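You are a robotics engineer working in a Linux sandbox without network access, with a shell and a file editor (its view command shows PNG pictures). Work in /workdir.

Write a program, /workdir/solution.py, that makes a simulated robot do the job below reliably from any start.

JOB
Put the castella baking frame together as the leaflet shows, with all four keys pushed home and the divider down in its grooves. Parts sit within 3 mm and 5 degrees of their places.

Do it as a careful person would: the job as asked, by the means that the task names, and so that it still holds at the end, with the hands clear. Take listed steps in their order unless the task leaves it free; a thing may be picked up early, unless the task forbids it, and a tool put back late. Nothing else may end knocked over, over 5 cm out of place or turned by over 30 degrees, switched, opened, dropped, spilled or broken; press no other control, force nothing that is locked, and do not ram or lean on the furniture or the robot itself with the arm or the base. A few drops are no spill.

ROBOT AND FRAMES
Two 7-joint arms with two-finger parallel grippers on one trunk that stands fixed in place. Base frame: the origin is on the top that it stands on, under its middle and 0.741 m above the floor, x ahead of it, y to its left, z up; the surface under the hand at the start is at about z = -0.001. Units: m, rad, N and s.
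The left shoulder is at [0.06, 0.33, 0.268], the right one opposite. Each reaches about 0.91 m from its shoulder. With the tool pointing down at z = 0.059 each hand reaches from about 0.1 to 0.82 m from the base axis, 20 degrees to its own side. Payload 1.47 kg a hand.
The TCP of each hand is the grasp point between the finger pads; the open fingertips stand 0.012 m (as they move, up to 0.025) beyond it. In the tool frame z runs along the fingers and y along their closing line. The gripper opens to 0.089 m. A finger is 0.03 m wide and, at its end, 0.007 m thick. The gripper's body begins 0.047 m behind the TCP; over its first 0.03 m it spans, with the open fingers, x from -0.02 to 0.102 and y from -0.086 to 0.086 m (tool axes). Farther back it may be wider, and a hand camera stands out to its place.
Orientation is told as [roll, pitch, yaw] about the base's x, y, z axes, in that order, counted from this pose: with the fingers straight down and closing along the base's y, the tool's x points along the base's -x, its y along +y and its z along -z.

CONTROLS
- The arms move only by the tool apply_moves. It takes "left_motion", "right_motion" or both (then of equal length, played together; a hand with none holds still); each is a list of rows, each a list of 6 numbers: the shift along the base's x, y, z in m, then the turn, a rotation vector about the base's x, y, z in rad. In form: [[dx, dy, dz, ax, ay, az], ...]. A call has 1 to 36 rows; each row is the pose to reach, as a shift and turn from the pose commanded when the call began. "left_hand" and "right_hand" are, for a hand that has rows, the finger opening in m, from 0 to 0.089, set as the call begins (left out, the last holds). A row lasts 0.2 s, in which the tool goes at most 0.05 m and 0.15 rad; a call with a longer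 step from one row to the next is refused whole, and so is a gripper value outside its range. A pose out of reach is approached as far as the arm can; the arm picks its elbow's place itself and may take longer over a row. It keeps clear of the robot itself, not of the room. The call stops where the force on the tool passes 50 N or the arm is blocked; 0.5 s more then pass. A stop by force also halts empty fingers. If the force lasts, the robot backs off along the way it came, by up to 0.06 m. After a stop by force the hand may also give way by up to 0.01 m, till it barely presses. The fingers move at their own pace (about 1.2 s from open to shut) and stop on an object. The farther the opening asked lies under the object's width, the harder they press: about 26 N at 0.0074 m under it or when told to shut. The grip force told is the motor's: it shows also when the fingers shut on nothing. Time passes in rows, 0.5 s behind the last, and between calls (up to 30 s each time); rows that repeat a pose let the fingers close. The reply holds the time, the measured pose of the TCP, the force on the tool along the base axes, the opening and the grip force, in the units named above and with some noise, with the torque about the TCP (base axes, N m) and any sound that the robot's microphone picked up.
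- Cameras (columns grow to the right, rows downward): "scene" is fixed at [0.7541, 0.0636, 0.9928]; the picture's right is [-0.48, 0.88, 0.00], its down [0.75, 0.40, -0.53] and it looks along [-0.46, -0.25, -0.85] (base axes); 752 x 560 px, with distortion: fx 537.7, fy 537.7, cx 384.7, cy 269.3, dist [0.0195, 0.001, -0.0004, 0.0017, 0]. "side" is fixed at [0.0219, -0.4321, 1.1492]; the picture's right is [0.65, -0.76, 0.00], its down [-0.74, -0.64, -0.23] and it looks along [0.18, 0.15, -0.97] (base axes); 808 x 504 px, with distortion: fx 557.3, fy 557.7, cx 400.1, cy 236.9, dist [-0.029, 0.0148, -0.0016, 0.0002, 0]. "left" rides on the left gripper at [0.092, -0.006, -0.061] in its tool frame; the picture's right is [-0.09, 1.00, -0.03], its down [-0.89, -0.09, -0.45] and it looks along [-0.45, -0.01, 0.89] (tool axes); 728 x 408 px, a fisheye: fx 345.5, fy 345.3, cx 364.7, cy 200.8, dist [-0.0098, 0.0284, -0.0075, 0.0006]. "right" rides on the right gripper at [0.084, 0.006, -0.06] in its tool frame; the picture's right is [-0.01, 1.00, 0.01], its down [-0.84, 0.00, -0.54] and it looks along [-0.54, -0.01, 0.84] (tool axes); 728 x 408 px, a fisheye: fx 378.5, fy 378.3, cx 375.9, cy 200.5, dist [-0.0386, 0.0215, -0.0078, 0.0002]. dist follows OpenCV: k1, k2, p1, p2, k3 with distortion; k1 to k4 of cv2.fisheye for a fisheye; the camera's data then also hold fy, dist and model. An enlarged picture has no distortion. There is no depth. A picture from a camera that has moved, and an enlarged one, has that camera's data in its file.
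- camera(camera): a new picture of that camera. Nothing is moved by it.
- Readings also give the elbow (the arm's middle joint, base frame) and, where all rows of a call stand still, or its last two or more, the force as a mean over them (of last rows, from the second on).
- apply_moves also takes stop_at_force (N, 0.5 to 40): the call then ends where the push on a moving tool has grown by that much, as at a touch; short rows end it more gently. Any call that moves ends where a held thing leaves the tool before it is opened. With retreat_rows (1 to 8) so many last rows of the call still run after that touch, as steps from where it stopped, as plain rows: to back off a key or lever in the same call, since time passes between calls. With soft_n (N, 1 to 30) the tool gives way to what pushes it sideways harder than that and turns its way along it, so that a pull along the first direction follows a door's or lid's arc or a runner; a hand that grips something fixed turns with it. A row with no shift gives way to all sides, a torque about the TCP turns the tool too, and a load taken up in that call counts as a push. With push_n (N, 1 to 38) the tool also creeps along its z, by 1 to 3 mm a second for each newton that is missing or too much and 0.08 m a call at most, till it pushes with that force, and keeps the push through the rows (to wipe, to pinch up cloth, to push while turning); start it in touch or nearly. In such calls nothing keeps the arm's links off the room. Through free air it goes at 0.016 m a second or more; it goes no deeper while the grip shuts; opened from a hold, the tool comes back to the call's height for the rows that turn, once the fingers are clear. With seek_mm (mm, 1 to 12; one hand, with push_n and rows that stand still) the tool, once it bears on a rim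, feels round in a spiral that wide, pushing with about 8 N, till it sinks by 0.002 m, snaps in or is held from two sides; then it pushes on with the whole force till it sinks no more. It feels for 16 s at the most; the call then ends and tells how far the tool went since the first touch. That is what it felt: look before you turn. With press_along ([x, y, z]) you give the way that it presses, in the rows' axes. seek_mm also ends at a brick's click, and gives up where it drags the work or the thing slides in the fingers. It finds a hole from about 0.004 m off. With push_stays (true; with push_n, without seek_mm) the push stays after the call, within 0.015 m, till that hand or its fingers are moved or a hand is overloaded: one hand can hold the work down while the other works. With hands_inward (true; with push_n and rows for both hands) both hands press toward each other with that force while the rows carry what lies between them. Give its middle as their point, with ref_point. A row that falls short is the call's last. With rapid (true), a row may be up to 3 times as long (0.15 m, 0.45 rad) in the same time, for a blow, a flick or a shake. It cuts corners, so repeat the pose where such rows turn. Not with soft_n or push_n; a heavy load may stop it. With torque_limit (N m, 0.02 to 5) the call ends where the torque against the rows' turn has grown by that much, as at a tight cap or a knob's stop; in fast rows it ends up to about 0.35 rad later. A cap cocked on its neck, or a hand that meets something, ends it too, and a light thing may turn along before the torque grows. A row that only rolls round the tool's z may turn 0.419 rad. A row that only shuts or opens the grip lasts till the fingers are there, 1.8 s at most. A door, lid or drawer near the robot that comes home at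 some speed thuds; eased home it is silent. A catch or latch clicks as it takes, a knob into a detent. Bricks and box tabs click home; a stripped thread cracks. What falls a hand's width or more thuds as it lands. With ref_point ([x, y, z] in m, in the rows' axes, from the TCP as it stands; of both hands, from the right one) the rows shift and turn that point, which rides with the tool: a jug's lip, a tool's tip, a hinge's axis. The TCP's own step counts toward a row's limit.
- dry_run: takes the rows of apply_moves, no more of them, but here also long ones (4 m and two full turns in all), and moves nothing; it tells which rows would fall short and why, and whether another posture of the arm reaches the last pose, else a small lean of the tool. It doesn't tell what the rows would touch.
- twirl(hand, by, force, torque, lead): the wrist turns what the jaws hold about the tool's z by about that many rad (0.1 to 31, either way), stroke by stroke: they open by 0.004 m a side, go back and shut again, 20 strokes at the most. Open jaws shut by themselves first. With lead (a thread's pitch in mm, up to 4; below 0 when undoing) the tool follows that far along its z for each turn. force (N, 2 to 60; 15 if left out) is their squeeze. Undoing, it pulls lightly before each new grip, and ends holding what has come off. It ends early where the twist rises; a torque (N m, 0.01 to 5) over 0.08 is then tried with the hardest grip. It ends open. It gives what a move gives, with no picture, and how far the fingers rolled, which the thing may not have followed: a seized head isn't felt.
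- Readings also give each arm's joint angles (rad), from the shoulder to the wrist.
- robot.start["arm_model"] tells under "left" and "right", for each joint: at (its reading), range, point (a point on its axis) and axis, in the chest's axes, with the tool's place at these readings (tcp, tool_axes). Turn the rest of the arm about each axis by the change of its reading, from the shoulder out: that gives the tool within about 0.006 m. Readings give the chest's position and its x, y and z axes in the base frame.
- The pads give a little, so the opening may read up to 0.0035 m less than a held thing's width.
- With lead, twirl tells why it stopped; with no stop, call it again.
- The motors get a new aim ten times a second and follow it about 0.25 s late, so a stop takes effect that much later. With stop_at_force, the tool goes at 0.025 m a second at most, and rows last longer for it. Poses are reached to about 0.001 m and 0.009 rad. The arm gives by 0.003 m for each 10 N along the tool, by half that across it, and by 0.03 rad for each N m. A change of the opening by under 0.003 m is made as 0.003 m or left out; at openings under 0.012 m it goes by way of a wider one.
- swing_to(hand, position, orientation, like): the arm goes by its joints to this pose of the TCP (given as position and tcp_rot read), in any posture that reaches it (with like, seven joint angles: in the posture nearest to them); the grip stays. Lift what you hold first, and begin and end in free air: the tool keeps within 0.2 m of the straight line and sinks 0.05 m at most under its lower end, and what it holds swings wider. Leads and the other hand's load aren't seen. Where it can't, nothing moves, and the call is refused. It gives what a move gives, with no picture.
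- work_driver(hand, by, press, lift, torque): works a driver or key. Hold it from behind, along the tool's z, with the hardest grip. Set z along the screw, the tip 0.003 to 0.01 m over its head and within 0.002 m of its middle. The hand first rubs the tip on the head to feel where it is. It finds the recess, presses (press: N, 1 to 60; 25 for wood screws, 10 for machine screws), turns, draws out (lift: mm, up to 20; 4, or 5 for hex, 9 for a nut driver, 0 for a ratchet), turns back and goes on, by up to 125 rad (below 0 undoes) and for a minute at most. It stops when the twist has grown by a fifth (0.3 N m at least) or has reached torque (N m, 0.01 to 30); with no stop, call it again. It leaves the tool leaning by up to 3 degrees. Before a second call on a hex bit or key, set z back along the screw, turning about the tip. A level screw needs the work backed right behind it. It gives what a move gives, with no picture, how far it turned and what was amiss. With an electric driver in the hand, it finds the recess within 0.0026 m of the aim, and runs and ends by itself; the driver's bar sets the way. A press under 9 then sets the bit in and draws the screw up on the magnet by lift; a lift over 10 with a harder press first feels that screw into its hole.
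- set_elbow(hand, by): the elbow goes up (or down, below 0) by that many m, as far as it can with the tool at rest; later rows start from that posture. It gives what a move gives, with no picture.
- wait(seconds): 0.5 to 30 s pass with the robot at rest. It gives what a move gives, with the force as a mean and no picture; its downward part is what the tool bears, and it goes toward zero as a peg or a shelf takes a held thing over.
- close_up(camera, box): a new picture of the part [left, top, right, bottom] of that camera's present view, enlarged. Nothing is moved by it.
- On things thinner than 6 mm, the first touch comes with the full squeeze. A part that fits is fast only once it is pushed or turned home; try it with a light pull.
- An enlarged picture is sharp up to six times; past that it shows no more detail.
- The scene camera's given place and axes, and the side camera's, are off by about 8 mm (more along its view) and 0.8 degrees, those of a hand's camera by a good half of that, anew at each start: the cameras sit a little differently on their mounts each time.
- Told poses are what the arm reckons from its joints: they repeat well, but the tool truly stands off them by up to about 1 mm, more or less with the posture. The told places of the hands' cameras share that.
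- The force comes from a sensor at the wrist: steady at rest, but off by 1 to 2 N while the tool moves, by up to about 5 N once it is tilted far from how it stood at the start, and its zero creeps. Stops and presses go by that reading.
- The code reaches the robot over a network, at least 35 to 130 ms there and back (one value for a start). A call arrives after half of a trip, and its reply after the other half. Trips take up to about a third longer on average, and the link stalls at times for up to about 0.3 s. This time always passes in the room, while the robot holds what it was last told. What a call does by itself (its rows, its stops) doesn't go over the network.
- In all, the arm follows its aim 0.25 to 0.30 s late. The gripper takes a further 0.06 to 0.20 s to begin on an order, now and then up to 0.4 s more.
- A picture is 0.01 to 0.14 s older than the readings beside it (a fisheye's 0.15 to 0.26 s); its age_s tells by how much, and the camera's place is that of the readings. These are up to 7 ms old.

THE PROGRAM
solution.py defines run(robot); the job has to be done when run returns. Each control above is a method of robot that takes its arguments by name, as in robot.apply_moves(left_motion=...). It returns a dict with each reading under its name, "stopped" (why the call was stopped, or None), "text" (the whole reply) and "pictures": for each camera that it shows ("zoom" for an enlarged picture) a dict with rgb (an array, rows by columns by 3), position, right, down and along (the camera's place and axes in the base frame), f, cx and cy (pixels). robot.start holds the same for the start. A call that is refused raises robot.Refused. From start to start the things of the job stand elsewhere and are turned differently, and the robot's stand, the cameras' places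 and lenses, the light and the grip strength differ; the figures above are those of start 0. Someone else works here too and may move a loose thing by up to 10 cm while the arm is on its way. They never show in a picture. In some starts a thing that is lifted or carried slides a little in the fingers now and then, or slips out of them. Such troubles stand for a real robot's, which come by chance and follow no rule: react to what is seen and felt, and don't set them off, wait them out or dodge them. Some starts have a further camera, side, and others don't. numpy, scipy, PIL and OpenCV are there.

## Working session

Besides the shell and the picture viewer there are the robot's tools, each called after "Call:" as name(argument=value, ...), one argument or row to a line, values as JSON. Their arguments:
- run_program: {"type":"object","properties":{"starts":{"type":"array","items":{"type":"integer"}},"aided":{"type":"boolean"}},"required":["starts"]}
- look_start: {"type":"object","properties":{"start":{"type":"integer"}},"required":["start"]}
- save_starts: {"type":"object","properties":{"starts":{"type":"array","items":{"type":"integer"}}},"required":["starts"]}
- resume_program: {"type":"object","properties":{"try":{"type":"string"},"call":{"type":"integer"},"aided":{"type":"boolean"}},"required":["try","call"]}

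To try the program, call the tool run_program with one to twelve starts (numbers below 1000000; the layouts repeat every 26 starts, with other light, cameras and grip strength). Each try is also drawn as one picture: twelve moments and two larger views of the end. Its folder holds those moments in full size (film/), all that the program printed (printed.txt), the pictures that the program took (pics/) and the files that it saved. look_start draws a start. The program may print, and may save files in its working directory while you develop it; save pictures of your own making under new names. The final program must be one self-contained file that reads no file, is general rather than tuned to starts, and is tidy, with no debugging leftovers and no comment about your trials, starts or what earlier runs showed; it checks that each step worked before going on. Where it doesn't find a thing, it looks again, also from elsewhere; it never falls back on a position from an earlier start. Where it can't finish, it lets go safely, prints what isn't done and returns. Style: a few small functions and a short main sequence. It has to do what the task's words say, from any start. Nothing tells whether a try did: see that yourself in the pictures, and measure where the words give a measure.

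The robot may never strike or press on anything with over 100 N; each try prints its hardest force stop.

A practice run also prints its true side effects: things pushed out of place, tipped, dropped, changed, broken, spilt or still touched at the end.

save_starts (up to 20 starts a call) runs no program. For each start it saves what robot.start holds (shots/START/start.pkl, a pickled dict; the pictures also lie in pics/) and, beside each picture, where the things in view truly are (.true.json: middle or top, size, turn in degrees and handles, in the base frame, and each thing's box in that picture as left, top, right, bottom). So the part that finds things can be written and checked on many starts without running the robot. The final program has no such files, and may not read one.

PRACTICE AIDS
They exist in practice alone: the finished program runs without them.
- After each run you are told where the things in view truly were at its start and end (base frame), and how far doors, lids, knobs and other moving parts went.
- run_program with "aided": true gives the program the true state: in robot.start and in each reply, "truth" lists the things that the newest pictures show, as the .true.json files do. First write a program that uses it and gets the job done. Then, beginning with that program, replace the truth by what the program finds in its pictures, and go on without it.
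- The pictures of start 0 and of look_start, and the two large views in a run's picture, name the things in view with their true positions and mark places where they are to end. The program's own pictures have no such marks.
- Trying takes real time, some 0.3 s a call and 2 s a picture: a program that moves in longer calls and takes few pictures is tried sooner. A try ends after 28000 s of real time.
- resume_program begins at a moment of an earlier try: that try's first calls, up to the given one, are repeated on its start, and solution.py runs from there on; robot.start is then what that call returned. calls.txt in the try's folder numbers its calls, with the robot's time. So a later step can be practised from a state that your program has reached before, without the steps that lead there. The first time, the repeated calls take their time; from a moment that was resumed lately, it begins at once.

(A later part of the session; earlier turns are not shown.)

```bash
cd /workdir && cat dev/p4_vision.py
```

```text
from p3_robot import *


# ---------------------------------------------------------------- fitting parts to pictures

CERTAIN = 0.6       # the support at which a part counts as seen
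STANDING = pose(turn=[NIL])
LYING = pose(turn=np.array([X, -X, Y, -Y]) * np.pi / 2)
SLIDING = np.diag([0.01, 0.01, 0, 0, 0, 0.1])
FREE = np.diag([0.01, 0.01, 0.005, 0.1, 0.1, 0.3])
IN_FINGERS = np.diag([0.005, 0.001, 0.005, 0.015, 0.1, 0.015])


def find_edges(cell, view, part, solid, reach):
    """Looks across the part's visible edges for those in the picture.

    Returns the indices and places of the edge points, the directions looked in, how far off the
    picture's edges lie, how clear they are, and the size of a pixel there.
    """
    points = apply(part.T, part.shape.points * cell.scale)
    tangents, inward = (v @ part.T[:3, :3].T for v in (part.shape.tangents, part.shape.inward))
    across = np.cross(tangents, unit(points - place(view.T)))
    index = np.flatnonzero(view.sees(points, solid) & (norm(across, axis=1) > 0.25))
    if len(index) < 4:
        return None
    points, across = points[index], (unit(across) * np.where(dot(across, inward) < 0, -1, 1)[:, None])[index]
    outline = dot(across, inward[index]) > 0.7
    points += across * (part.shape.bevels[index] * outline * np.median(abs(across @ part.T[:3, :3]), 1))[:, None]
    pixels, beside, ahead = view.project(np.array([points, points + across * MM, points + tangents[index] * MM]))[0]
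    grain = MM / norm(beside - pixels, axis=1)
    span = np.clip(reach / grain, 1.8, 30)[:, None]
    steps = np.arange(-int(span.max()) - 4, int(span.max()) + 5)
    grid = pixels[:, None] + steps[:, None] * unit(beside - pixels)[:, None]
    colour = sum(cv2.remap(view.rgb, (grid + k * unit(ahead - pixels)[:, None]).astype(np.float32), None,
                           cv2.INTER_LINEAR, borderMode=cv2.BORDER_REPLICATE) for k in (-1.5, 0, 1.5)) / 3
    slope = norm(colour[:, 2:] - colour[:, :-2], axis=2)
    before, here, after = slope[:, :-2], slope[:, 1:-1], slope[:, 2:]
    contrast = here / (norm(colour[:, 2:-2], axis=2) + 60)
    wood = np.maximum(sample(view.wood, grid), 0.7 * (part.shape is KEY) * (colour.max(2) < 70))
    clear = contrast ** 2 / (contrast ** 2 + 0.05 ** 2) * wood[:, 4:] * (1 - 0.3 * wood[:, :-4])
    offset = steps[2:-2] + (after - before) / np.maximum(4 * here - 2 * before - 2 * after, 1e-6)
    clear *= (here > before) & (here >= after) & (abs(offset) < span)
    best = np.arange(len(index)), np.argmax(clear * np.exp(-(steps[2:-2] / span) ** 2), axis=1)
    return index, points, across, offset[best].clip(-40, 40) * grain, clear[best], grain


def freedom(cell, part):
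    """How the part may be off its pose, as columns of shifts and turns."""
    for hand in cell.hands:
        if hand.load is part and not part.resting:
            return np.kron(np.eye(2), hand.T[:3, :3]) @ IN_FINGERS
    return SLIDING if part.resting else FREE


def fit(cell, views, parts, reaches, fixed=(), calibrate=False):
    """Moves the parts and nudges the views till their edges agree, looking so many mm far in each round.

    The fixed views stay put. To calibrate, the cameras' errors, the board's level and the parts'
    scale are fitted too.
    """
    spreads = {part: freedom(cell, part) for part in parts}
    spreads[cell] = np.diag([0.02, 0.1, 0, 0, 0, 0]) * calibrate
    for view in views:
        spreads[view] = np.diag([0.7, 0.7, 0.7, 1.8, 1.8, 1.8]) * MM * (view not in fixed)
        spreads[view.camera] = np.diag([8, 8, 8, 14, 14, 14]) * MM * calibrate
    slots = {owner: np.arange(6) + 6 * k for k, owner in enumerate(spreads)}
    state = np.concatenate([np.linalg.pinv(spreads[o]) @ getattr(o, "error", np.zeros(6)) for o in spreads])
    for reach in np.array(reaches) * MM:
        normal, pull, solid = np.eye(len(state)), -state, cell.solid({*cell.parts, *parts})
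        for view, part in itertools.product(views, parts):
            if found := find_edges(cell, view, part, solid, reach):
                _, points, across, miss, clear, grain = found
                lens, lever = view.T, points - place(part.T)
                blind = -np.c_[across, np.cross(points - place(lens), across)]
                growth = dot(across, lever + Z * part.resting * (part.T[2, 3] - cell.level)) / cell.scale
                effects = {part: np.c_[across, np.cross(lever, across)], view: blind,
                           view.camera: blind @ np.kron(np.eye(2), lens[:3, :3]),
                           cell: np.c_[across[:, 2] * part.resting, growth, np.zeros((len(points), 4))]}
                effect = np.hstack([effects[owner] @ spreads[owner] for owner in effects])
                weight = clear / (1 + (miss / np.hypot(0.4 * grain, 0.3 * reach)) ** 2) / np.hypot(1.5 * grain, MM) ** 2
                slot = np.concatenate([slots[owner] for owner in effects])
                normal[np.ix_(slot, slot)] += effect.T * weight @ effect
                pull[slot] += effect.T * weight @ miss
        step = np.linalg.solve(normal, pull)
        state += step
        for owner, spread in spreads.items():
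            owner.nudge(spread @ step[slots[owner]])
        for part in {*cell.parts, *parts}:
            part.T = cell.settled(part.shape, part.T) if calibrate and part.resting else part.T


def matches(cell, views, part):
    """For each of the part's edge points, how much the pictures bear it out and how much they could have."""
    hits, counts = np.zeros((2, len(part.shape.points)))
    solid = cell.solid({*cell.parts, part})
    for view in views:
        if found := find_edges(cell, view, part, solid, MM):
            index, _, _, miss, clear, grain = found
            worth = np.minimum(MM / grain, 1) ** 2
            hits[index] += worth * np.minimum(clear / 0.5, 1) * (abs(miss) < np.hypot(grain, 0.5 * MM))
            counts[index] += worth
    return hits, counts


def support(cell, views, part):
    """How well the pictures bear the part out, from 0 to 1, and on how many edge points that rests."""
    hits, counts = (np.bincount(abs(part.shape.tangents).argmax(1), each, 3) for each in matches(cell, views, part))
    weights = np.sqrt(counts)
    return hits / np.maximum(counts, 1) @ weights / max(weights.sum(), 1), counts.sum()


def find_groove(cell, views, side):
    """Turns a long side's pose the way round that has the groove where the pictures show one."""
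    def evidence(T):
        side.T = T
        hits, counts = matches(cell, views, side)
        return (hits - counts / 2)[abs(SIDE.points[:, 0]) < 0.007].sum()

    side.T = max(side.T @ SIDE.similar, key=evidence)


# ---------------------------------------------------------------- searching for parts

def edge_field(view, blur):
    """The direction (as a doubled angle) and clearness of the wood's edges around each pixel."""
    bright = norm(view.rgb, axis=2) + 60
    gx, gy = (cv2.Sobel(view.rgb, cv2.CV_32F, *order) / 4 for order in ((1, 0), (0, 1)))
    field = np.dstack([dot(gx, gx) - dot(gy, gy), 2 * dot(gx, gy)])
    field *= (cv2.dilate(view.wood, np.ones((3, 3))) / (norm(field, axis=2) + (0.08 * bright) ** 2))[..., None]
    return (cv2.GaussianBlur(field, (0, 0), blur) * max(1, blur / 1.5)).astype(np.float16)


def rating(cell, views, shape, at):
    """A function that rates poses of the shape near a place by the edges and wood that the pictures show."""
    fields = [edge_field(view, np.clip(2 * MM * view.focal[0] / norm(at - place(view.T)), 1.2, 7)) for view in views]
    kind = abs(shape.tangents).argmax(1)
    odds = np.bincount(kind)[kind] ** -0.5
    picked = np.random.default_rng(0).choice(len(kind), 64, replace=False, p=odds / odds.sum())
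    local = np.concatenate([shape.points[picked], (shape.points + MM * shape.tangents)[picked], shape.inside[:24]])

    def rate(poses):
        points, total, looks = apply(poses, local * cell.scale).astype(np.float32), 0, 0.5
        for view, field in zip(views, fields):
            pixels, seen = view.project(points)
            x, y = np.moveaxis(unit(pixels[:, 64:128] - pixels[:, :64]), -1, 0)
            edges = dot(sample(field, pixels[:, :64]), np.stack([y * y - x * x, -2 * x * y], -1)).clip(0)
            bare = 1 - sample(view.maybe_wood, pixels[:, 128:])
            total += (edges * seen[:, :64]).mean(1) - 0.5 * (bare * seen[:, 128:]).mean(1)
            looks += seen.mean(1)
        return total / looks

    return rate


def evolve(poses, rate, shape, spread, rounds=6):
    """The best distinct poses that come of varying the best of these again and again."""
    rng, scores = np.random.default_rng(0), rate(poses)
    for k in range(rounds + 1):
        order = np.argsort(-scores)[:600]
        marks = np.c_[place(poses[order]), (abs(poses[order, :3, :3]) * shape.half).reshape(-1, 9)]
        beaten = np.tril(cdist(marks, marks) < 8 * MM, -1).any(1)
        kept = order[~beaten][:max(4, 24 - 4 * k)]
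        if k == rounds:
            return poses[kept]
        steps = rng.normal(size=(300 // len(kept), len(kept), 6)) @ spread.T * 0.6 * 0.72 ** k
        young = moved(poses[kept], steps[..., :3], steps[..., 3:]).reshape(-1, 4, 4)
        poses, scores = np.concatenate([poses[kept], young]), np.r_[scores[kept], rate(young)]


class Hull:
    """The cubes over the board that look like wood in all pictures, or all but a few."""
    CUBE = 0.005

    def __init__(self, cell, views, slack):
        corner = np.r_[-cell.board_half - 0.14, cell.level - cell.board[2, 3] - 0.012]
        self.T, self.size = cell.board @ pose(corner), (np.r_[-2 * corner[:2], 0.16] / self.CUBE).astype(int)
        cubes = np.indices(self.size - 2, np.int16).reshape(3, -1).T + 1
        points = apply(self.T.astype(np.float32), cubes * np.float32(self.CUBE))
        misses = np.zeros(len(cubes), np.float32)
        for view in views:
            pixels, seen = view.project(points)
            misses += seen * (1 - sample(cv2.dilate(view.maybe_wood, np.ones((slack, slack))), pixels) ** 2)
            cubes, points, misses = (a[misses < 2.5] for a in (cubes, points, misses))
        hits = []
        for view in views:
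            (pixels, seen), rays = view.project(points), points - place(view.T)
            behind = points + rays * ((cell.level - points[:, 2]) / np.minimum(rays[:, 2], -MM))[:, None]
            hits.append(seen * sample(view.wood * (1 - view.hidden), pixels) ** 2 * cell.on_board(behind, -0.11))
        kept = np.sum(hits, 0) > 1
        self.cubes, self.points, self.misses = cubes[kept], points[kept], misses[kept]
        self.cell, self.views, self.hits, self.odds = cell, views, np.array(hits)[:, kept], np.zeros(self.size)

    def focus_on(self, shape):
        """Rates each cube by the shape's wood seen through it that no known thing accounts for."""
        known = np.concatenate([grown(self.cell.bulk(self.cell.parts), 1.5 * MM), self.cell.furniture[:1]])
        fresh, red, looks = 0, 0, 0.5
        for view, hit in zip(self.views, self.hits):
            (pixels, seen), rays = view.project(self.points), self.points - place(view.T)
            ahead = first_hit(place(view.T), unit(rays), known)
            seen = seen * (ahead > norm(rays, axis=1)) * (1 - sample(view.hidden, pixels))
            fresh += hit * np.where(np.isinf(ahead), 1, 0.1)
            red += seen * sample(view.redwood, pixels)
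            looks += seen
        odds = (red / looks) ** 2 * (1 - 0.5 ** self.hits.sum(0)) if shape is KEY else 1 - 0.5 ** fresh
        self.odds[tuple(self.cubes.T)] = odds * 0.45 ** self.misses * ~covered(self.points, known)

    def fill(self, shape, poses):
        cubes = np.rint(apply(inv(self.T) @ poses, shape.inside * self.cell.scale) / self.CUBE).astype(int)
        return self.odds[tuple(np.moveaxis(cubes.clip(0, self.size - 1), -1, 0))].mean(-1)

    def guesses(self, shape, faces, resting, count=40000):
        """Poses of the shape, on one of these faces, that lie well inside the hull."""
        rng, odds = np.random.default_rng(0), self.odds[tuple(self.cubes.T)] ** 3 + 1e-9
        if not len(odds):
            raise Setback(f"no {shape.name} is in sight")
        at = rng.choice(self.points, count, p=odds / odds.sum()) + rng.normal(0, 3 * MM, (count, 3))
        poses = pose(at, Z * rng.uniform(0, 2 * np.pi, (count, 1))) @ rng.choice(faces, count) @ pose(-shape.bulk[0, 3])
        poses = self.cell.settled(shape, poses) if resting else poses
        fills = np.concatenate([self.fill(shape, batch) for batch in np.array_split(poses, 10)])
        return poses[np.argsort(-fills)[:1500]]


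def distinct(cell, part):
    """Whether the part takes up room of its own, and not that of a known part."""
    return covered(apply(part.T, part.shape.inside * cell.scale), cell.solid(cell.parts)).mean() < 0.4


def best_fit(cell, views, shape, poses, resting, reaches=(5, 4, 3, 2, 1), calibrate=False):
    """The part that fits the pictures best from one of the poses, and its support."""
    tuned = [cell, *views, *cell.cameras.values()]
    before, results = [vars(owner).copy() for owner in tuned], []
    for T in poses:
        part = Part(shape, T, resting)
        fit(cell, views, [part], reaches, calibrate=calibrate)
        score = support(cell, views, part)[0] * distinct(cell, part)
        results.append((part, score, [vars(owner).copy() for owner in tuned]))
        for owner, values in zip(tuned, before):
            vars(owner).update(values)
    part, score, after = max(results, key=lambda result: result[1])
    for owner, values in zip(tuned, after if calibrate else before):
        vars(owner).update(values)
    return part, score


def find(cell, views, hull, shape, **fitting):
    """The likeliest part of this shape among the wood that no known part accounts for, and its support."""
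    lying = LYING if shape is KEY else LYING[:2]
    stances = (STANDING, True), (lying, True), (np.concatenate([STANDING, lying]), False)
    hull.focus_on(shape)
    best = None, -1
    for faces, resting in (*stances, (pose(turn=Rotation.random(2000, 0).as_rotvec()), False)):
        guesses = hull.guesses(shape, faces, resting)
        rate = rating(cell, views, shape, place(guesses[0]))
        poses = evolve(guesses, lambda T: rate(T) + 0.4 * hull.fill(shape, T), shape, SLIDING if resting else FREE)
        part, _ = best_fit(cell, views, shape, poses[:3], resting, **fitting)
        best = max(best, best_fit(cell, views, shape, part.T @ shape.similar, resting, (2, 1, 1)), key=lambda r: r[1])
        if best[1] > CERTAIN + 0.05 or fitting:
            break
    if shape is SIDE:
        find_groove(cell, views, best[0])
    return best


# ---------------------------------------------------------------- looking

KIT = [SIDE, SIDE, HOLDER, END, END, DIVIDER, KEY, KEY, KEY, KEY]


def overview(cell, count):
    """Pictures of the whole board from both hands and from the fixed cameras."""
    views = []
    for hand in cell.hands:
        hand.other.park()
        spots = np.linspace(-0.36, 0.36, count)[:, None] * X + cell.rng.normal(0, 0.02, (count, 3)) + 0.04 * Z
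        views += scan(hand, apply(cell.board, spots), 0.34, 0.28)
    cell.hands[-1].park()
    return views + [cell.picture(name) for name in cell.cameras if name not in ("left", "right")]


def inspect(cell, spot, count):
    """Close pictures of a spot from both hands."""
    views = []
    for hand in cell.hands:
        hand.other.park()
        views += scan(hand, [spot] * count, 0.2, cell.level + 0.16)
    return views


def calibrate(cell, views):
    """Finds the board, and learns the cameras' errors and the parts' size from one long side."""
    cell.find_bench(views)
    for hand in cell.hands:
        if sum(view.camera.name == hand.name for view in views) < 3:
            raise Setback(f"the {hand.name} hand finds too few places to look from")
    cell.parts, cell.scale, cell.level = [], 1.0, cell.board[2, 3]
    for camera in cell.cameras.values():
        camera.error = np.zeros(6)
    reaches = 14, 12, 10, 8, 6, 5, 4, 3, 2, 2
    side, score = find(cell, views, Hull(cell, views, 7), SIDE, reaches=reaches, calibrate=True)
    if score < CERTAIN:
        raise Setback("no long side is in sight")
    cell.parts = [side]
    take_stock(cell, views)
    middle = np.mean([hand.shoulder for hand in cell.hands], 0) + 0.35 * X
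    views += inspect(cell, min((place(part.T) for part in cell.parts), key=lambda at: norm(at - middle)), 4)
    fit(cell, views, cell.parts, (4, 3, 2, 2, 1, 1), calibrate=True)
    cell.calibrated = True


def take_stock(cell, views):
    """Searches the pictures for the parts that are not known, and looks closer where they leave doubt."""
    hull = Hull(cell, views, 3 if cell.calibrated else 5)
    for k, shape in enumerate(KIT):
        if len(cell.of(shape)) == KIT[:k].count(shape):
            part, score = find(cell, views, hull, shape)
            if score < CERTAIN:
                views += inspect(cell, place(part.T), 2)
                hull = Hull(cell, views, 3)
                part, score = find(cell, views, hull, shape)
            note("found", shape.name, place(part.T), part.T[2, :3], score)
            if score >= CERTAIN:
                cell.parts.append(part)
            elif shape is not KEY:
                raise Setback(f"a {shape.name} is nowhere to be seen")
            if not cell.calibrated and shape is not KEY:
                fit(cell, views, cell.parts, (6, 4, 3, 2), calibrate=True)
                hull = Hull(cell, views, 3) if shape is HOLDER else hull


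def relocate(cell, views, part):
    """Fits the part anew, searching around where it was."""
    spread, expected, trials = freedom(cell, part), part.T, []
    guesses = moved(part.T, *np.split(cell.rng.normal(size=(600, 6)) @ spread.T, 2, 1))
    guesses = evolve(guesses, rating(cell, views, part.shape, place(part.T)), part.shape, spread)[:2]
    turned = expected @ KEY.similar[1:] if part.shape is KEY and not part.resting else ()
    for part.T in (expected, *turned, *guesses):
        fit(cell, views, [part], (3, 2, 2, 1, 1), views)
        score, count = support(cell, views, part)
        surprise = min(norm(np.linalg.pinv(spread) @ change(expected, part.T)), 3)
        trials.append((score * count / (count + 5) - 0.05 * surprise, part.T))
    note("    relocate", part.shape.name, [t[0] for t in trials])
    part.T = max(trials, key=lambda trial: trial[0])[1]


def refit(cell, views, parts, fixed=()):
    fit(cell, views, [part for part in parts if part.resting and part.shape is not KEY], (5, 4, 3, 2, 1), fixed)
    for part in parts:
        relocate(cell, views, part)
    fit(cell, views, parts, (2, 1, 1), fixed)


def measure_upright_key(cell, views, key):
    """Measures how the key stands and which way round: in a hole it is plumb, its hidden shank on the hole's side."""
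    def merit(T):
        key.T = T
        off = norm((holes - apply(T, KEY.bulk[1:, 3] * cell.scale))[:, :2], axis=1).min()
        return support(cell, views, key)[0] - 6 * min(off, 0.012) - 0.08 * (not near(T, plumb(T), MM, 0.002))

    holes = np.concatenate([apply(part.T, part.shape.holes * cell.scale) for part in cell.parts])
    key.resting = False
    fit(cell, views, [key], (3, 2, 2, 1), views)
    key.T = max((*(plumb(key.T) @ KEY.similar), *(key.T @ KEY.similar)), key=merit)
    note("    key", support(cell, views, key)[0], key.T[2, :3], true_error(key))


def confirm(cell, views):
    """Fits the known parts anew, and forgets those that are not clearly seen."""
    for part in cell.parts:
        part.resting &= bool(near(part.T, plumb(part.T), MM, 0.002))
    refit(cell, views, cell.parts)
    record(cell, views, cell.parts)
    scores, cell.parts = {part: support(cell, views, part)[0] for part in cell.parts}, []
    for part in sorted(scores, key=scores.get, reverse=True):
        if scores[part] > CERTAIN + 0.08 and distinct(cell, part):
            cell.parts.append(part)


def survey(cell):
    """Finds out where every part is."""
    views = overview(cell, 4 if cell.calibrated else 5)
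    if cell.calibrated:
        confirm(cell, views)
        take_stock(cell, views)
    else:
        calibrate(cell, views)
    for part in cell.parts:
        flat = cell.settled(part.shape, plumb(part.T))
        if part.shape is KEY and part.T[2, 2] > 0.99:
            measure_upright_key(cell, views, part)
        elif near(part.T, flat, 1.5 * MM, 0.02):
            part.T = flat
        if part.shape is SIDE:
            find_groove(cell, views, part)
        part.resting = True


def find_again(cell, part):
    """Searches close pictures for a part that has been pushed about."""
    views = inspect(cell, place(part.T), 2)
    cell.parts.remove(part)
    found, score = find(cell, views, Hull(cell, views, 3), part.shape)
    note("again", part.shape.name, change(part.T, found.T) / MM, score, true_error(found))
    cell.parts.append(part)
    if score < CERTAIN:
        raise Setback(f"a {part.shape.name} is not where it was")
    part.T = found.T


def look(hand, parts, watched=False):
    """Measures these parts and the hand's load with its camera, and with the other hand's if that is watching."""
    cell, load = hand.cell, hand.load
    views = [cell.picture(owner.name) for owner in (hand, hand.other)[:1 + watched]]
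    parts = [part for part in cell.parts if part is load or part in parts and support(cell, views, part)[1] > 40]
    before = [part.T for part in parts]  # debug
    refit(cell, views, parts, views[:1])
    record(cell, views, parts, before)
    screens = np.concatenate([cell.furniture, grown(views[0].screens, 0.006)])
    for part in parts if load else cell.parts:
        inside = apply(part.T, part.shape.inside * cell.scale)
        wood = sample(views[0].wood, views[0].project(inside[views[0].sees(inside, screens)])[0])
        least = CERTAIN - 0.1 * (part.shape is KEY and part.resting)
        if (support(cell, views, part)[0] < least) if part in parts else (1 - wood).sum() > 0.4 * len(inside):
            raise Setback(f"a {part.shape.name} is not where it was")
    if load:
        hand.hold = inv(hand.T) @ load.T


def watch(hand, spot):
    """Has the other hand look at the spot under this one from the side; returns whether it can."""
    cell, watcher = hand.cell, hand.other
    tools = moved(hand.aim, Z * np.c_[[-0.09, -0.045, 0]])
    swept = np.concatenate(hand.body(tools, hand.joints(tools), 0.04))
    screens = np.concatenate([hand.standing(), cell.solid(part for part in cell.parts if part is not hand.load)])

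    def dislike(angles, eyes):
        body = watcher.body(eyes @ inv(watcher.bracket), angles, watcher.opening)
        free = np.isinf(first_hit(spot, -axis(eyes, 2), screens)) & (gap(body, swept, 0.025) >= 0.025)
        sideways = abs(axis(eyes, 2) @ axis(hand.aim, 1))
        return np.where(free, 0.05 * norm(angles - watcher.angles, axis=1) - 4 * sideways, np.inf)

    return aim_camera(watcher, spot, 0.2, dislike)


def study(hand, parts):
    """Measures how the parts stand to each other, in one picture from above."""
    def dislike(angles, eyes):
        return 0.1 * norm(angles - hand.angles, axis=1) + np.arccos(-eyes[:, 2, 2].clip(-1, 1))

    hand.other.park()
    if not aim_camera(hand, np.mean([place(part.T) for part in parts], 0), 0.27, dislike):
        raise Setback(f"the {hand.name} hand finds no place to look from")
    look(hand, parts)
```

```bash
cd /workdir && cat dev/p5_handling.py
```

```text
from p4_vision import *


# ---------------------------------------------------------------- gripping and carrying

HOVER = 0.065
PAD = np.hstack(choices(np.arange(-14, 15, 2), 0, np.arange(-29, 0, 2))) * MM      # spots on a pad, from its tip
Grasp = collections.namedtuple("Grasp", "approach hold width opening cost")


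def grasps(cell, shape, T):
    """All ways to grip a part that lies at T, as one Grasp of arrays, the best first.

    approach is the open tool's pose in the part's frame, hold the part's pose in the shut tool's
    frame. They differ where the tool leans out to reach a plank, which then tips to the fingers.
    """
    middle, half = shape.bulk[0, 3:] * cell.scale
    up, found = np.argmax(abs(T[2, :3])), []
    for across in (k for k in range(3) if k != up and half[k] < 0.04):
        y, z, width = np.eye(3)[across], -np.eye(3)[up] * np.sign(T[2, up]), 2 * half[across]
        extent = np.clip(half[3 - up - across] + (-0.014 if up == 2 else 0.005), 0, 0.09)
        offsets = np.linspace(-extent, extent, 1 + 2 * int(np.ceil(extent / (0.01 if shape is KEY else 0.023))))
        rolls = (0, 0.18, -0.18, 0.32, -0.32, 0.46, -0.46) if up == 2 and shape is not KEY else (0,)
        offset, pitch, share, roll, spare, flip = choices(offsets, (0, 0.3, -0.3, 0.55, -0.55, 0.8, -0.8),
                                                          (0.95, 0.72, 0.5), rolls, (0.018, 0.011, 0.006), (0, np.pi))
        depth = share * half[2] if up == 2 else share * (2 * half[up] - 1.4 * MM) - 0.015 * np.sin(abs(pitch))
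        grip = (framed(middle - z * half[up], np.cross(y, z), y, z) @ pose(offset * X + depth * Z, pitch * Y)
                @ pose(-fingertip(width) * Z, flip * Z))
        opening = np.minimum(width + spare + 0.09 * abs(roll), WIDEST)
        touched = (abs(apply(grip, PAD + fingertip(width) * Z) - middle) < half).all(2).sum(1, keepdims=True)
        cost = (abs(offset) * 14 + abs(pitch) * 1.5 + abs(roll) * 8 + (1 - share) * 2.5 + 0.008 / spare + 60 * width
                + np.where(touched > 9, 30 / (touched + 1), np.inf))
        found.append((pose(-0.004 * abs(roll) * z, roll * np.cross(y, z)) @ grip, inv(grip),
                      np.full(len(grip), width), opening[:, 0], cost[:, 0]))
    every = Grasp(*map(np.concatenate, zip(*found)))
    every.cost[:] += cell.rng.exponential(cell.unrest, len(every.cost))
    return pick(every, np.argsort(every.cost)[:np.isfinite(every.cost).sum()])


def pick(every, index):
    return Grasp(*(column[index] for column in every))


def within_reach(hand, tools):
    steep = tools[..., 2, 2] < -0.6
    steep[steep] = hand.reaches(tools[steep]) & hand.reaches(moved(tools[steep], HOVER * Z))
    return steep


def room_from_above(hand, tools, openings, obstacles):
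    """The least clearance on the way straight down to each tool pose."""
    room = np.zeros(len(tools))
    for opening in np.unique(openings):
        ways = moved(tools[openings == opening, None], Z * np.c_[[0, 0.3, 0.6, 1]] * HOVER)
        room[openings == opening] = hand.room(ways, opening, obstacles).min(1)
    return room


def free_grasps(hand, shape, T, obstacles):
    """The hand's grasps, square to the faces, that are in reach and free on a part at T."""
    every = grasps(hand.cell, shape, T)
    every = pick(every, near(every.approach @ every.hold, np.eye(4), MM, 0.01))
    every = pick(every, within_reach(hand, T @ every.approach))
    obstacles = np.concatenate([obstacles, hand.other.parked, placed(T, shape.bulk, hand.cell.scale)])
    return pick(every, room_from_above(hand, T @ every.approach, every.opening, obstacles) > MM)


def plan_carry(cell, part, start, goals):
    """A hand, a grasp and one of the goals such that the part can be taken from `start` and put there."""
    every = grasps(cell, part.shape, start)
    takes, puts = start @ every.approach, goals[:, None] @ inv(every.hold)
    others, plans = cell.bulk(p for p in cell.parts if p is not part), []
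    for hand in cell.hands:
        obstacles = np.concatenate([others, hand.other.parked])
        usable = np.flatnonzero(within_reach(hand, takes))
        pairs = np.argwhere(within_reach(hand, puts[:, usable]).T)
        for first in range(0, len(pairs), 120):
            k, goal = usable[pairs[first:first + 120, 0]], pairs[first:first + 120, 1]
            room = room_from_above(hand, takes[k], every.opening[k],
                                   np.concatenate([obstacles, placed(start, part.shape.bulk, cell.scale)]))
            room = np.minimum(room, room_from_above(hand, puts[goal, k], every.opening[k], obstacles))
            cost = every.cost[k] + 0.003 / room.clip(1e-6, 0.01) + (1 + puts[goal, k, 2, 2])
            best = np.argmin(cost)
            if room[best] > 0.8 * MM:
                plans.append((cost[best], hand, pick(every, k[best]), goals[goal[best]]))
                break
    return min(plans, key=lambda plan: plan[0])[1:] if plans else None


def backed_off(approach):
    """Tool poses on the way out of a grasp, along the tool."""
    return approach[..., None, :, :] @ pose(-Z * HOVER * np.c_[[0, 0.5, 1]])


def meeting_place(cell, part, giver, give, receive):
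    """A pose of the part, low over a free stretch of the board, at which the hands can hold it in these two grasps."""
    level = Rotation.align_vectors([-Z], [axis(give.approach + receive.approach, 2)])[0].as_rotvec()
    x, y, z, turn = choices(np.arange(-0.36, 0.37, 0.06), (-0.06, 0, 0.06), (0.07, 0.11, 0.16, 0.22),
                            np.arange(0, 6.2, np.pi / 8))
    spots = cell.board @ pose(x * X + y * Y + z * Z, turn * Z) @ pose(turn=level)
    ways = {giver: backed_off(give.approach), giver.other: backed_off(receive.approach)}
    others = cell.bulk(p for p in cell.parts if p is not part)
    for hand, way in ways.items():
        spots = spots[hand.reaches(spots[:, None] @ way, -0.1).all(1)]
        spots = spots[hand.room(spots[:, None] @ way, WIDEST, others).min(1) > 0.015]
    obstacles = np.concatenate([others, cell.furniture, cell.ground])
    spots = spots[gap(placed(spots, part.shape.bulk, cell.scale), obstacles) > 0.025]
    below = gap(placed(cell.settled(part.shape, spots), part.shape.bulk, cell.scale), others, 0.1)
    for spot in spots[np.argsort(spots[:, 2, 3] - below)][:60]:
        a, b = (hand.body(spot @ way, hand.joints(spot @ way), 0.04) for hand, way in ways.items())
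        if min(gap(a[:, -3:], b[0], 0.04).min(), gap(b[:, -3:], a[0], 0.04).min()) >= 0.04:
            return spot
    return None


def plan_hand_over(cell, part, start, goals):
    """A hand, its grasp to take the part up, the other's grasp to put it at a goal, where they meet, and the goal."""
    def grippers(every):
        return np.array([np.concatenate([*placed(backed_off(approach), np.concatenate([fingers(opening), PALM])),
                                         placed(approach, fingers(width))])
                         for approach, _, width, opening, _ in zip(*every)])

    others, pairs = cell.bulk(p for p in cell.parts if p is not part), []
    for giver in cell.hands:
        gives = pick(free_grasps(giver, part.shape, start, others), slice(80))
        for goal in goals[:4 if len(gives.cost) else 0]:
            receives = pick(free_grasps(giver.other, part.shape, goal, others), slice(80))
            receiving = grippers(receives)
            for k, giving in enumerate(grippers(gives) if len(receiving) else ()):
                room = gap(receiving, giving, 0.02)
                for j in np.flatnonzero(room > 0.003):
                    cost = gives.cost[k] + receives.cost[j] + 0.01 / room[j]
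                    pairs.append((cost, giver, pick(gives, k), pick(receives, j), goal))
    for _, giver, give, receive, goal in sorted(pairs, key=lambda pair: pair[0])[:30]:
        if (spot := meeting_place(cell, part, giver, give, receive)) is not None:
            return giver, give, receive, spot, goal
    return None


def take(hand, part, grasp, back=Z):
    """Looks at the part from close by, moves in around it and grips it."""
    if abs(hand.opening - grasp.opening) > 0.002:
        hand.set_opening(grasp.opening)
    hand.travel(moved(part.T @ grasp.approach, HOVER * back))
    planned = part.T
    look(hand, [part])
    if not near(planned, part.T, 0.008, 0.2):
        raise Setback(f"the {part.shape.name} has been moved")
    tool = part.T @ grasp.approach
    hand.glide(moved(tool, 0.04 * back), pause=1)
    if hand.glide(tool, stop_at_force=6) or not near(hand.T, tool, 0.003, 0.05):
        raise Setback(f"the fingers met something beside the {part.shape.name}")
    hand.set_opening(0)
    note("grip", part.shape.name, hand.opening, grasp.width, hand.reading("ft_force"))
    if not -0.004 < hand.opening - grasp.width < 0.002:
        hand.set_opening(grasp.opening)
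        raise Setback(f"the fingers did not close on the {part.shape.name}")
    hand.load, hand.hold, hand.width, hand.loose_width = part, grasp.hold, hand.opening, grasp.opening


def take_up(part, hand, grasp, goal):
    note("lift", part.shape.name, hand.name, grasp.cost, grasp.opening, place(grasp.approach), axis(grasp.approach, 2))
    hand.other.park()
    take(hand, part, grasp)
    part.resting = False
    hand.check_load()
    return hand, goal


def withdraw(hand):
    """Draws the fingers straight up, clear of all the parts, or as far as the wall leaves room for the elbow."""
    way = line(hand.aim, moved(hand.aim, Z * max(hand.cell.level + 0.14 - hand.aim[2, 3], 0.02)), 0.01)[:1:-1]
    hand.glide(way[hand.wall_room(hand.joints(way)).clip(max=0).argmax()], 0.015)


def release(hand):
    hand.load = None
    hand.set_opening(hand.loose_width)


def remoteness(cell, spots):
    """How far the poses are outside the range in which the nearer arm works at ease."""
    span = np.min([norm((place(spots) - hand.shoulder)[..., :2], axis=-1) for hand in cell.hands], 0)
    return (abs(span - 0.44) - 0.16).clip(0)


def free_spots(cell, part, close_to, enough=0.03):
    """Poses in which the part could be left on the board, clear of the frame's site, the best first."""
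    x, y, turn = choices(np.arange(-0.42, 0.42, 0.015), np.arange(-0.15, 0.151, 0.015), np.arange(0, 6.2, np.pi / 12))
    stance = moved(plumb(part.T), -place(part.T))
    spots = cell.settled(part.shape, cell.board @ pose(x * X + y * Y, turn * Z) @ stance)
    spots = spots[cell.on_board(apply(spots, np.c_[[0.7, -0.7]] * part.shape.bulk[0, 4] * cell.scale), 0.012).all(1)]
    solids = placed(spots, part.shape.bulk, cell.scale)
    others = np.concatenate([cell.bulk(p for p in cell.parts if p is not part), cell.furniture, TRUNK])
    room = np.minimum(gap(solids, cell.site, enough) + 0.012, gap(solids, others, enough))
    cost = norm(change(spots, close_to) * [1, 1, 1, 0, 0, 0.05], axis=1) - 10 * room + 3 * remoteness(cell, spots)
    return spots[room > 0.012][np.argsort(cost[room > 0.012])]


def stop_over(cell, part, goals, planner):
    """Moves the part to a place, if there is one, from which the planner can get it to one of the goals."""
    for spot in free_spots(cell, part, goals[0], 0.06)[:1000:23]:
        if (plan := plan_carry(cell, part, part.T, spot[None])) and planner(cell, part, spot, goals):
            set_down(*take_up(part, *plan))
            break


def hand_over(part, giver, give, receive, spot, goal):
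    """One hand takes up the part and passes it to the other, which can so hold upright what had fallen over."""
    note("hand over", place(spot), place(receive.approach), axis(receive.approach, 2))
    take_up(part, giver, give, spot)
    giver.travel(spot @ inv(giver.hold))
    look(giver, [])
    take(giver.other, part, receive, -axis(part.T @ receive.approach, 2))
    release(giver)
    giver.glide(backed_off(giver.aim)[-1], 0.015)
    giver.park()
    return giver.other, goal


def pressing_poses(cell, part):
    """Tool poses that have the shut fingertips on top of the part, those at its middle first."""
    middle, half = part.shape.bulk[0, 3:] * cell.scale
    offsets = np.hstack(choices(*[(0, 0.6, -0.6)] * 3)) * half
    points = apply(part.T, middle + offsets[np.argsort(norm(offsets, axis=1))])
    sky, rays = points[0] + Z, unit(points - points[0] - Z)
    tops = moved(cell.board, sky + rays * first_hit(sky, rays, cell.bulk([part]))[:, None] - place(cell.board))
    turn, lean = choices(np.arange(16) * np.pi / 8, (0, 0.01, -0.01, 0.25, -0.25, 0.45, -0.45, 0.6, -0.6))
    stances = pose(turn=turn * Z) @ pose(turn=lean * Y) @ pose(fingertip(0) * Z - 0.012 * np.sign(lean) * X) @ DOWN
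    return (tops[:, None] @ stances).reshape(-1, 4, 4)


def plan_drag(cell, part):
    """A hand, its pose on top of a fallen part, and a shift that leaves more room to grip the part."""
    others = np.concatenate([cell.bulk(p for p in cell.parts if p is not part), cell.furniture, TRUNK])
    lengths = np.c_[np.arange(0, 0.21, 0.01)]
    shifts = lengths[..., None] * axis(pose(turn=np.c_[np.arange(64)] * np.pi / 32 * Z), 0)
    spots, grasp = moved(part.T, shifts), pick(grasps(cell, part.shape, part.T), slice(2))
    room = gap(placed(spots, part.shape.bulk, cell.scale), others)
    aboard = cell.on_board(place(spots), 0.03)
    passable = (room > min(room[0, 0], 0) - 2 * MM) & (aboard | ~aboard[0])
    gripper = placed(spots[:, :, None] @ grasp.approach, np.concatenate([fingers(grasp.opening[0]), PALM]))
    ease = gap(gripper, others, 0.015).max(2) - 0.3 * remoteness(cell, spots) - 0.05 * lengths
    better = (np.cumprod(passable, 0) > 0) & (ease > ease[0, 0] + 0.002)
    tools, order = pressing_poses(cell, part), np.argsort(-cell.rng.normal(ease, cell.unrest / 15)[better])
    for shift, hand in itertools.product(shifts[better][order[:30]], cell.hands):
        ways = moved(tools[:, None], np.array([NIL, shift, 0.03 * Z]))
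        ways = ways[hand.reaches(ways, 0.05).all(1)][:300]
        for way in ways[hand.room(ways, 0, np.concatenate([others, hand.other.parked])).min(1) > 0.002][:1]:
            return hand, way[0], shift
    return None


def drag(part, hand, tool, shift):
    """Draws a fallen part along the board with the shut fingers pressed lightly on it."""
    note("drag", part.shape.name, hand.name, shift, axis(tool, 2))
    hand.other.park()
    hand.set_opening(0)
    hand.travel(moved(tool, 0.02 * Z))
    if hand.glide(moved(tool, -0.012 * Z), 0.003, stop_at_force=3):
        hand.glide(hand.aim, pause=4, push_n=8, press_along=[0, 0, -1])
        hand.glide(moved(hand.aim, shift), 0.003, push_n=8, press_along=[0, 0, -1], stop_at_force=12)
        part.T = moved(part.T, (place(hand.T) - place(tool)) * [1, 1, 0])
    withdraw(hand)
    hand.aim = hand.T
    find_again(hand.cell, part)


def cramped(cell, part):
    """Whether the fingers could only just get around the part, or not at all."""
    others = grown(cell.bulk(p for p in cell.parts if p is not part), 0.003)
    return not any(len(free_grasps(hand, part.shape, part.T, others).cost) for hand in cell.hands)


def lift(cell, part, goals, drags=2):
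    """Gets the part into a grip that suits one of the goals, if it can; returns the hand and that goal."""
    alike = (goals[:, None] @ part.shape.alike).reshape(-1, 4, 4)
    way_out = functools.cache(lambda: drags and abs(part.T[2, 2]) < 0.95 and plan_drag(cell, part))
    if not (part.fallen and cramped(cell, part) and way_out()):
        for planner, action in ((plan_carry, take_up), (plan_hand_over, hand_over)):
            plan = planner(cell, part, part.T, alike)
            if not plan and (action is hand_over if part.fallen else part.shape is not KEY):
                stop_over(cell, part, alike, planner)
                plan = planner(cell, part, part.T, alike)
            if plan:
                return action(part, *plan)
    if not way_out():
        return None
    drag(part, *way_out())
    return lift(cell, part, goals, drags - 1)


def set_down(hand, goal):
    """Stands the hand's load on the board."""
    part = hand.load
    hand.travel(moved(goal, 0.03 * Z) @ inv(hand.hold))
    look(hand, [])
    hand.glide(moved(goal, 0.02 * Z) @ inv(hand.hold), 0.01, pause=1)
    hand.glide(goal @ inv(hand.hold), 0.002, stop_at_force=5)
    note("set down", change(goal, part.T) / MM)
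    part.T, part.resting = goal, True
    release(hand)
    withdraw(hand)


def let_go(hand):
    """Leaves what the hand holds on a roomy place near by, and draws the hand up."""
    cell, part = hand.cell, hand.load
    if part and not part.resting and not hand.other.load:
        attempt(hand.other.park)
        spots = free_spots(cell, part, part.T, 0.09)
        spots = spots[cell.on_board(place(spots), 0.07) & within_reach(hand, spots @ inv(hand.hold))][:3000:7]
        for spot in spots[hand.present_room(moved(spots, 0.02 * Z) @ inv(hand.hold)) > 0.012][:1]:
            attempt(set_down, hand, spot)
        if hand.load:
            attempt(lambda: hand.glide(cell.settled(part.shape, part.T) @ inv(hand.hold), stop_at_force=3))
    if hand.load:
        release(hand)
    if hand.aim[2, 3] < cell.level + 0.135:
        withdraw(hand)
```

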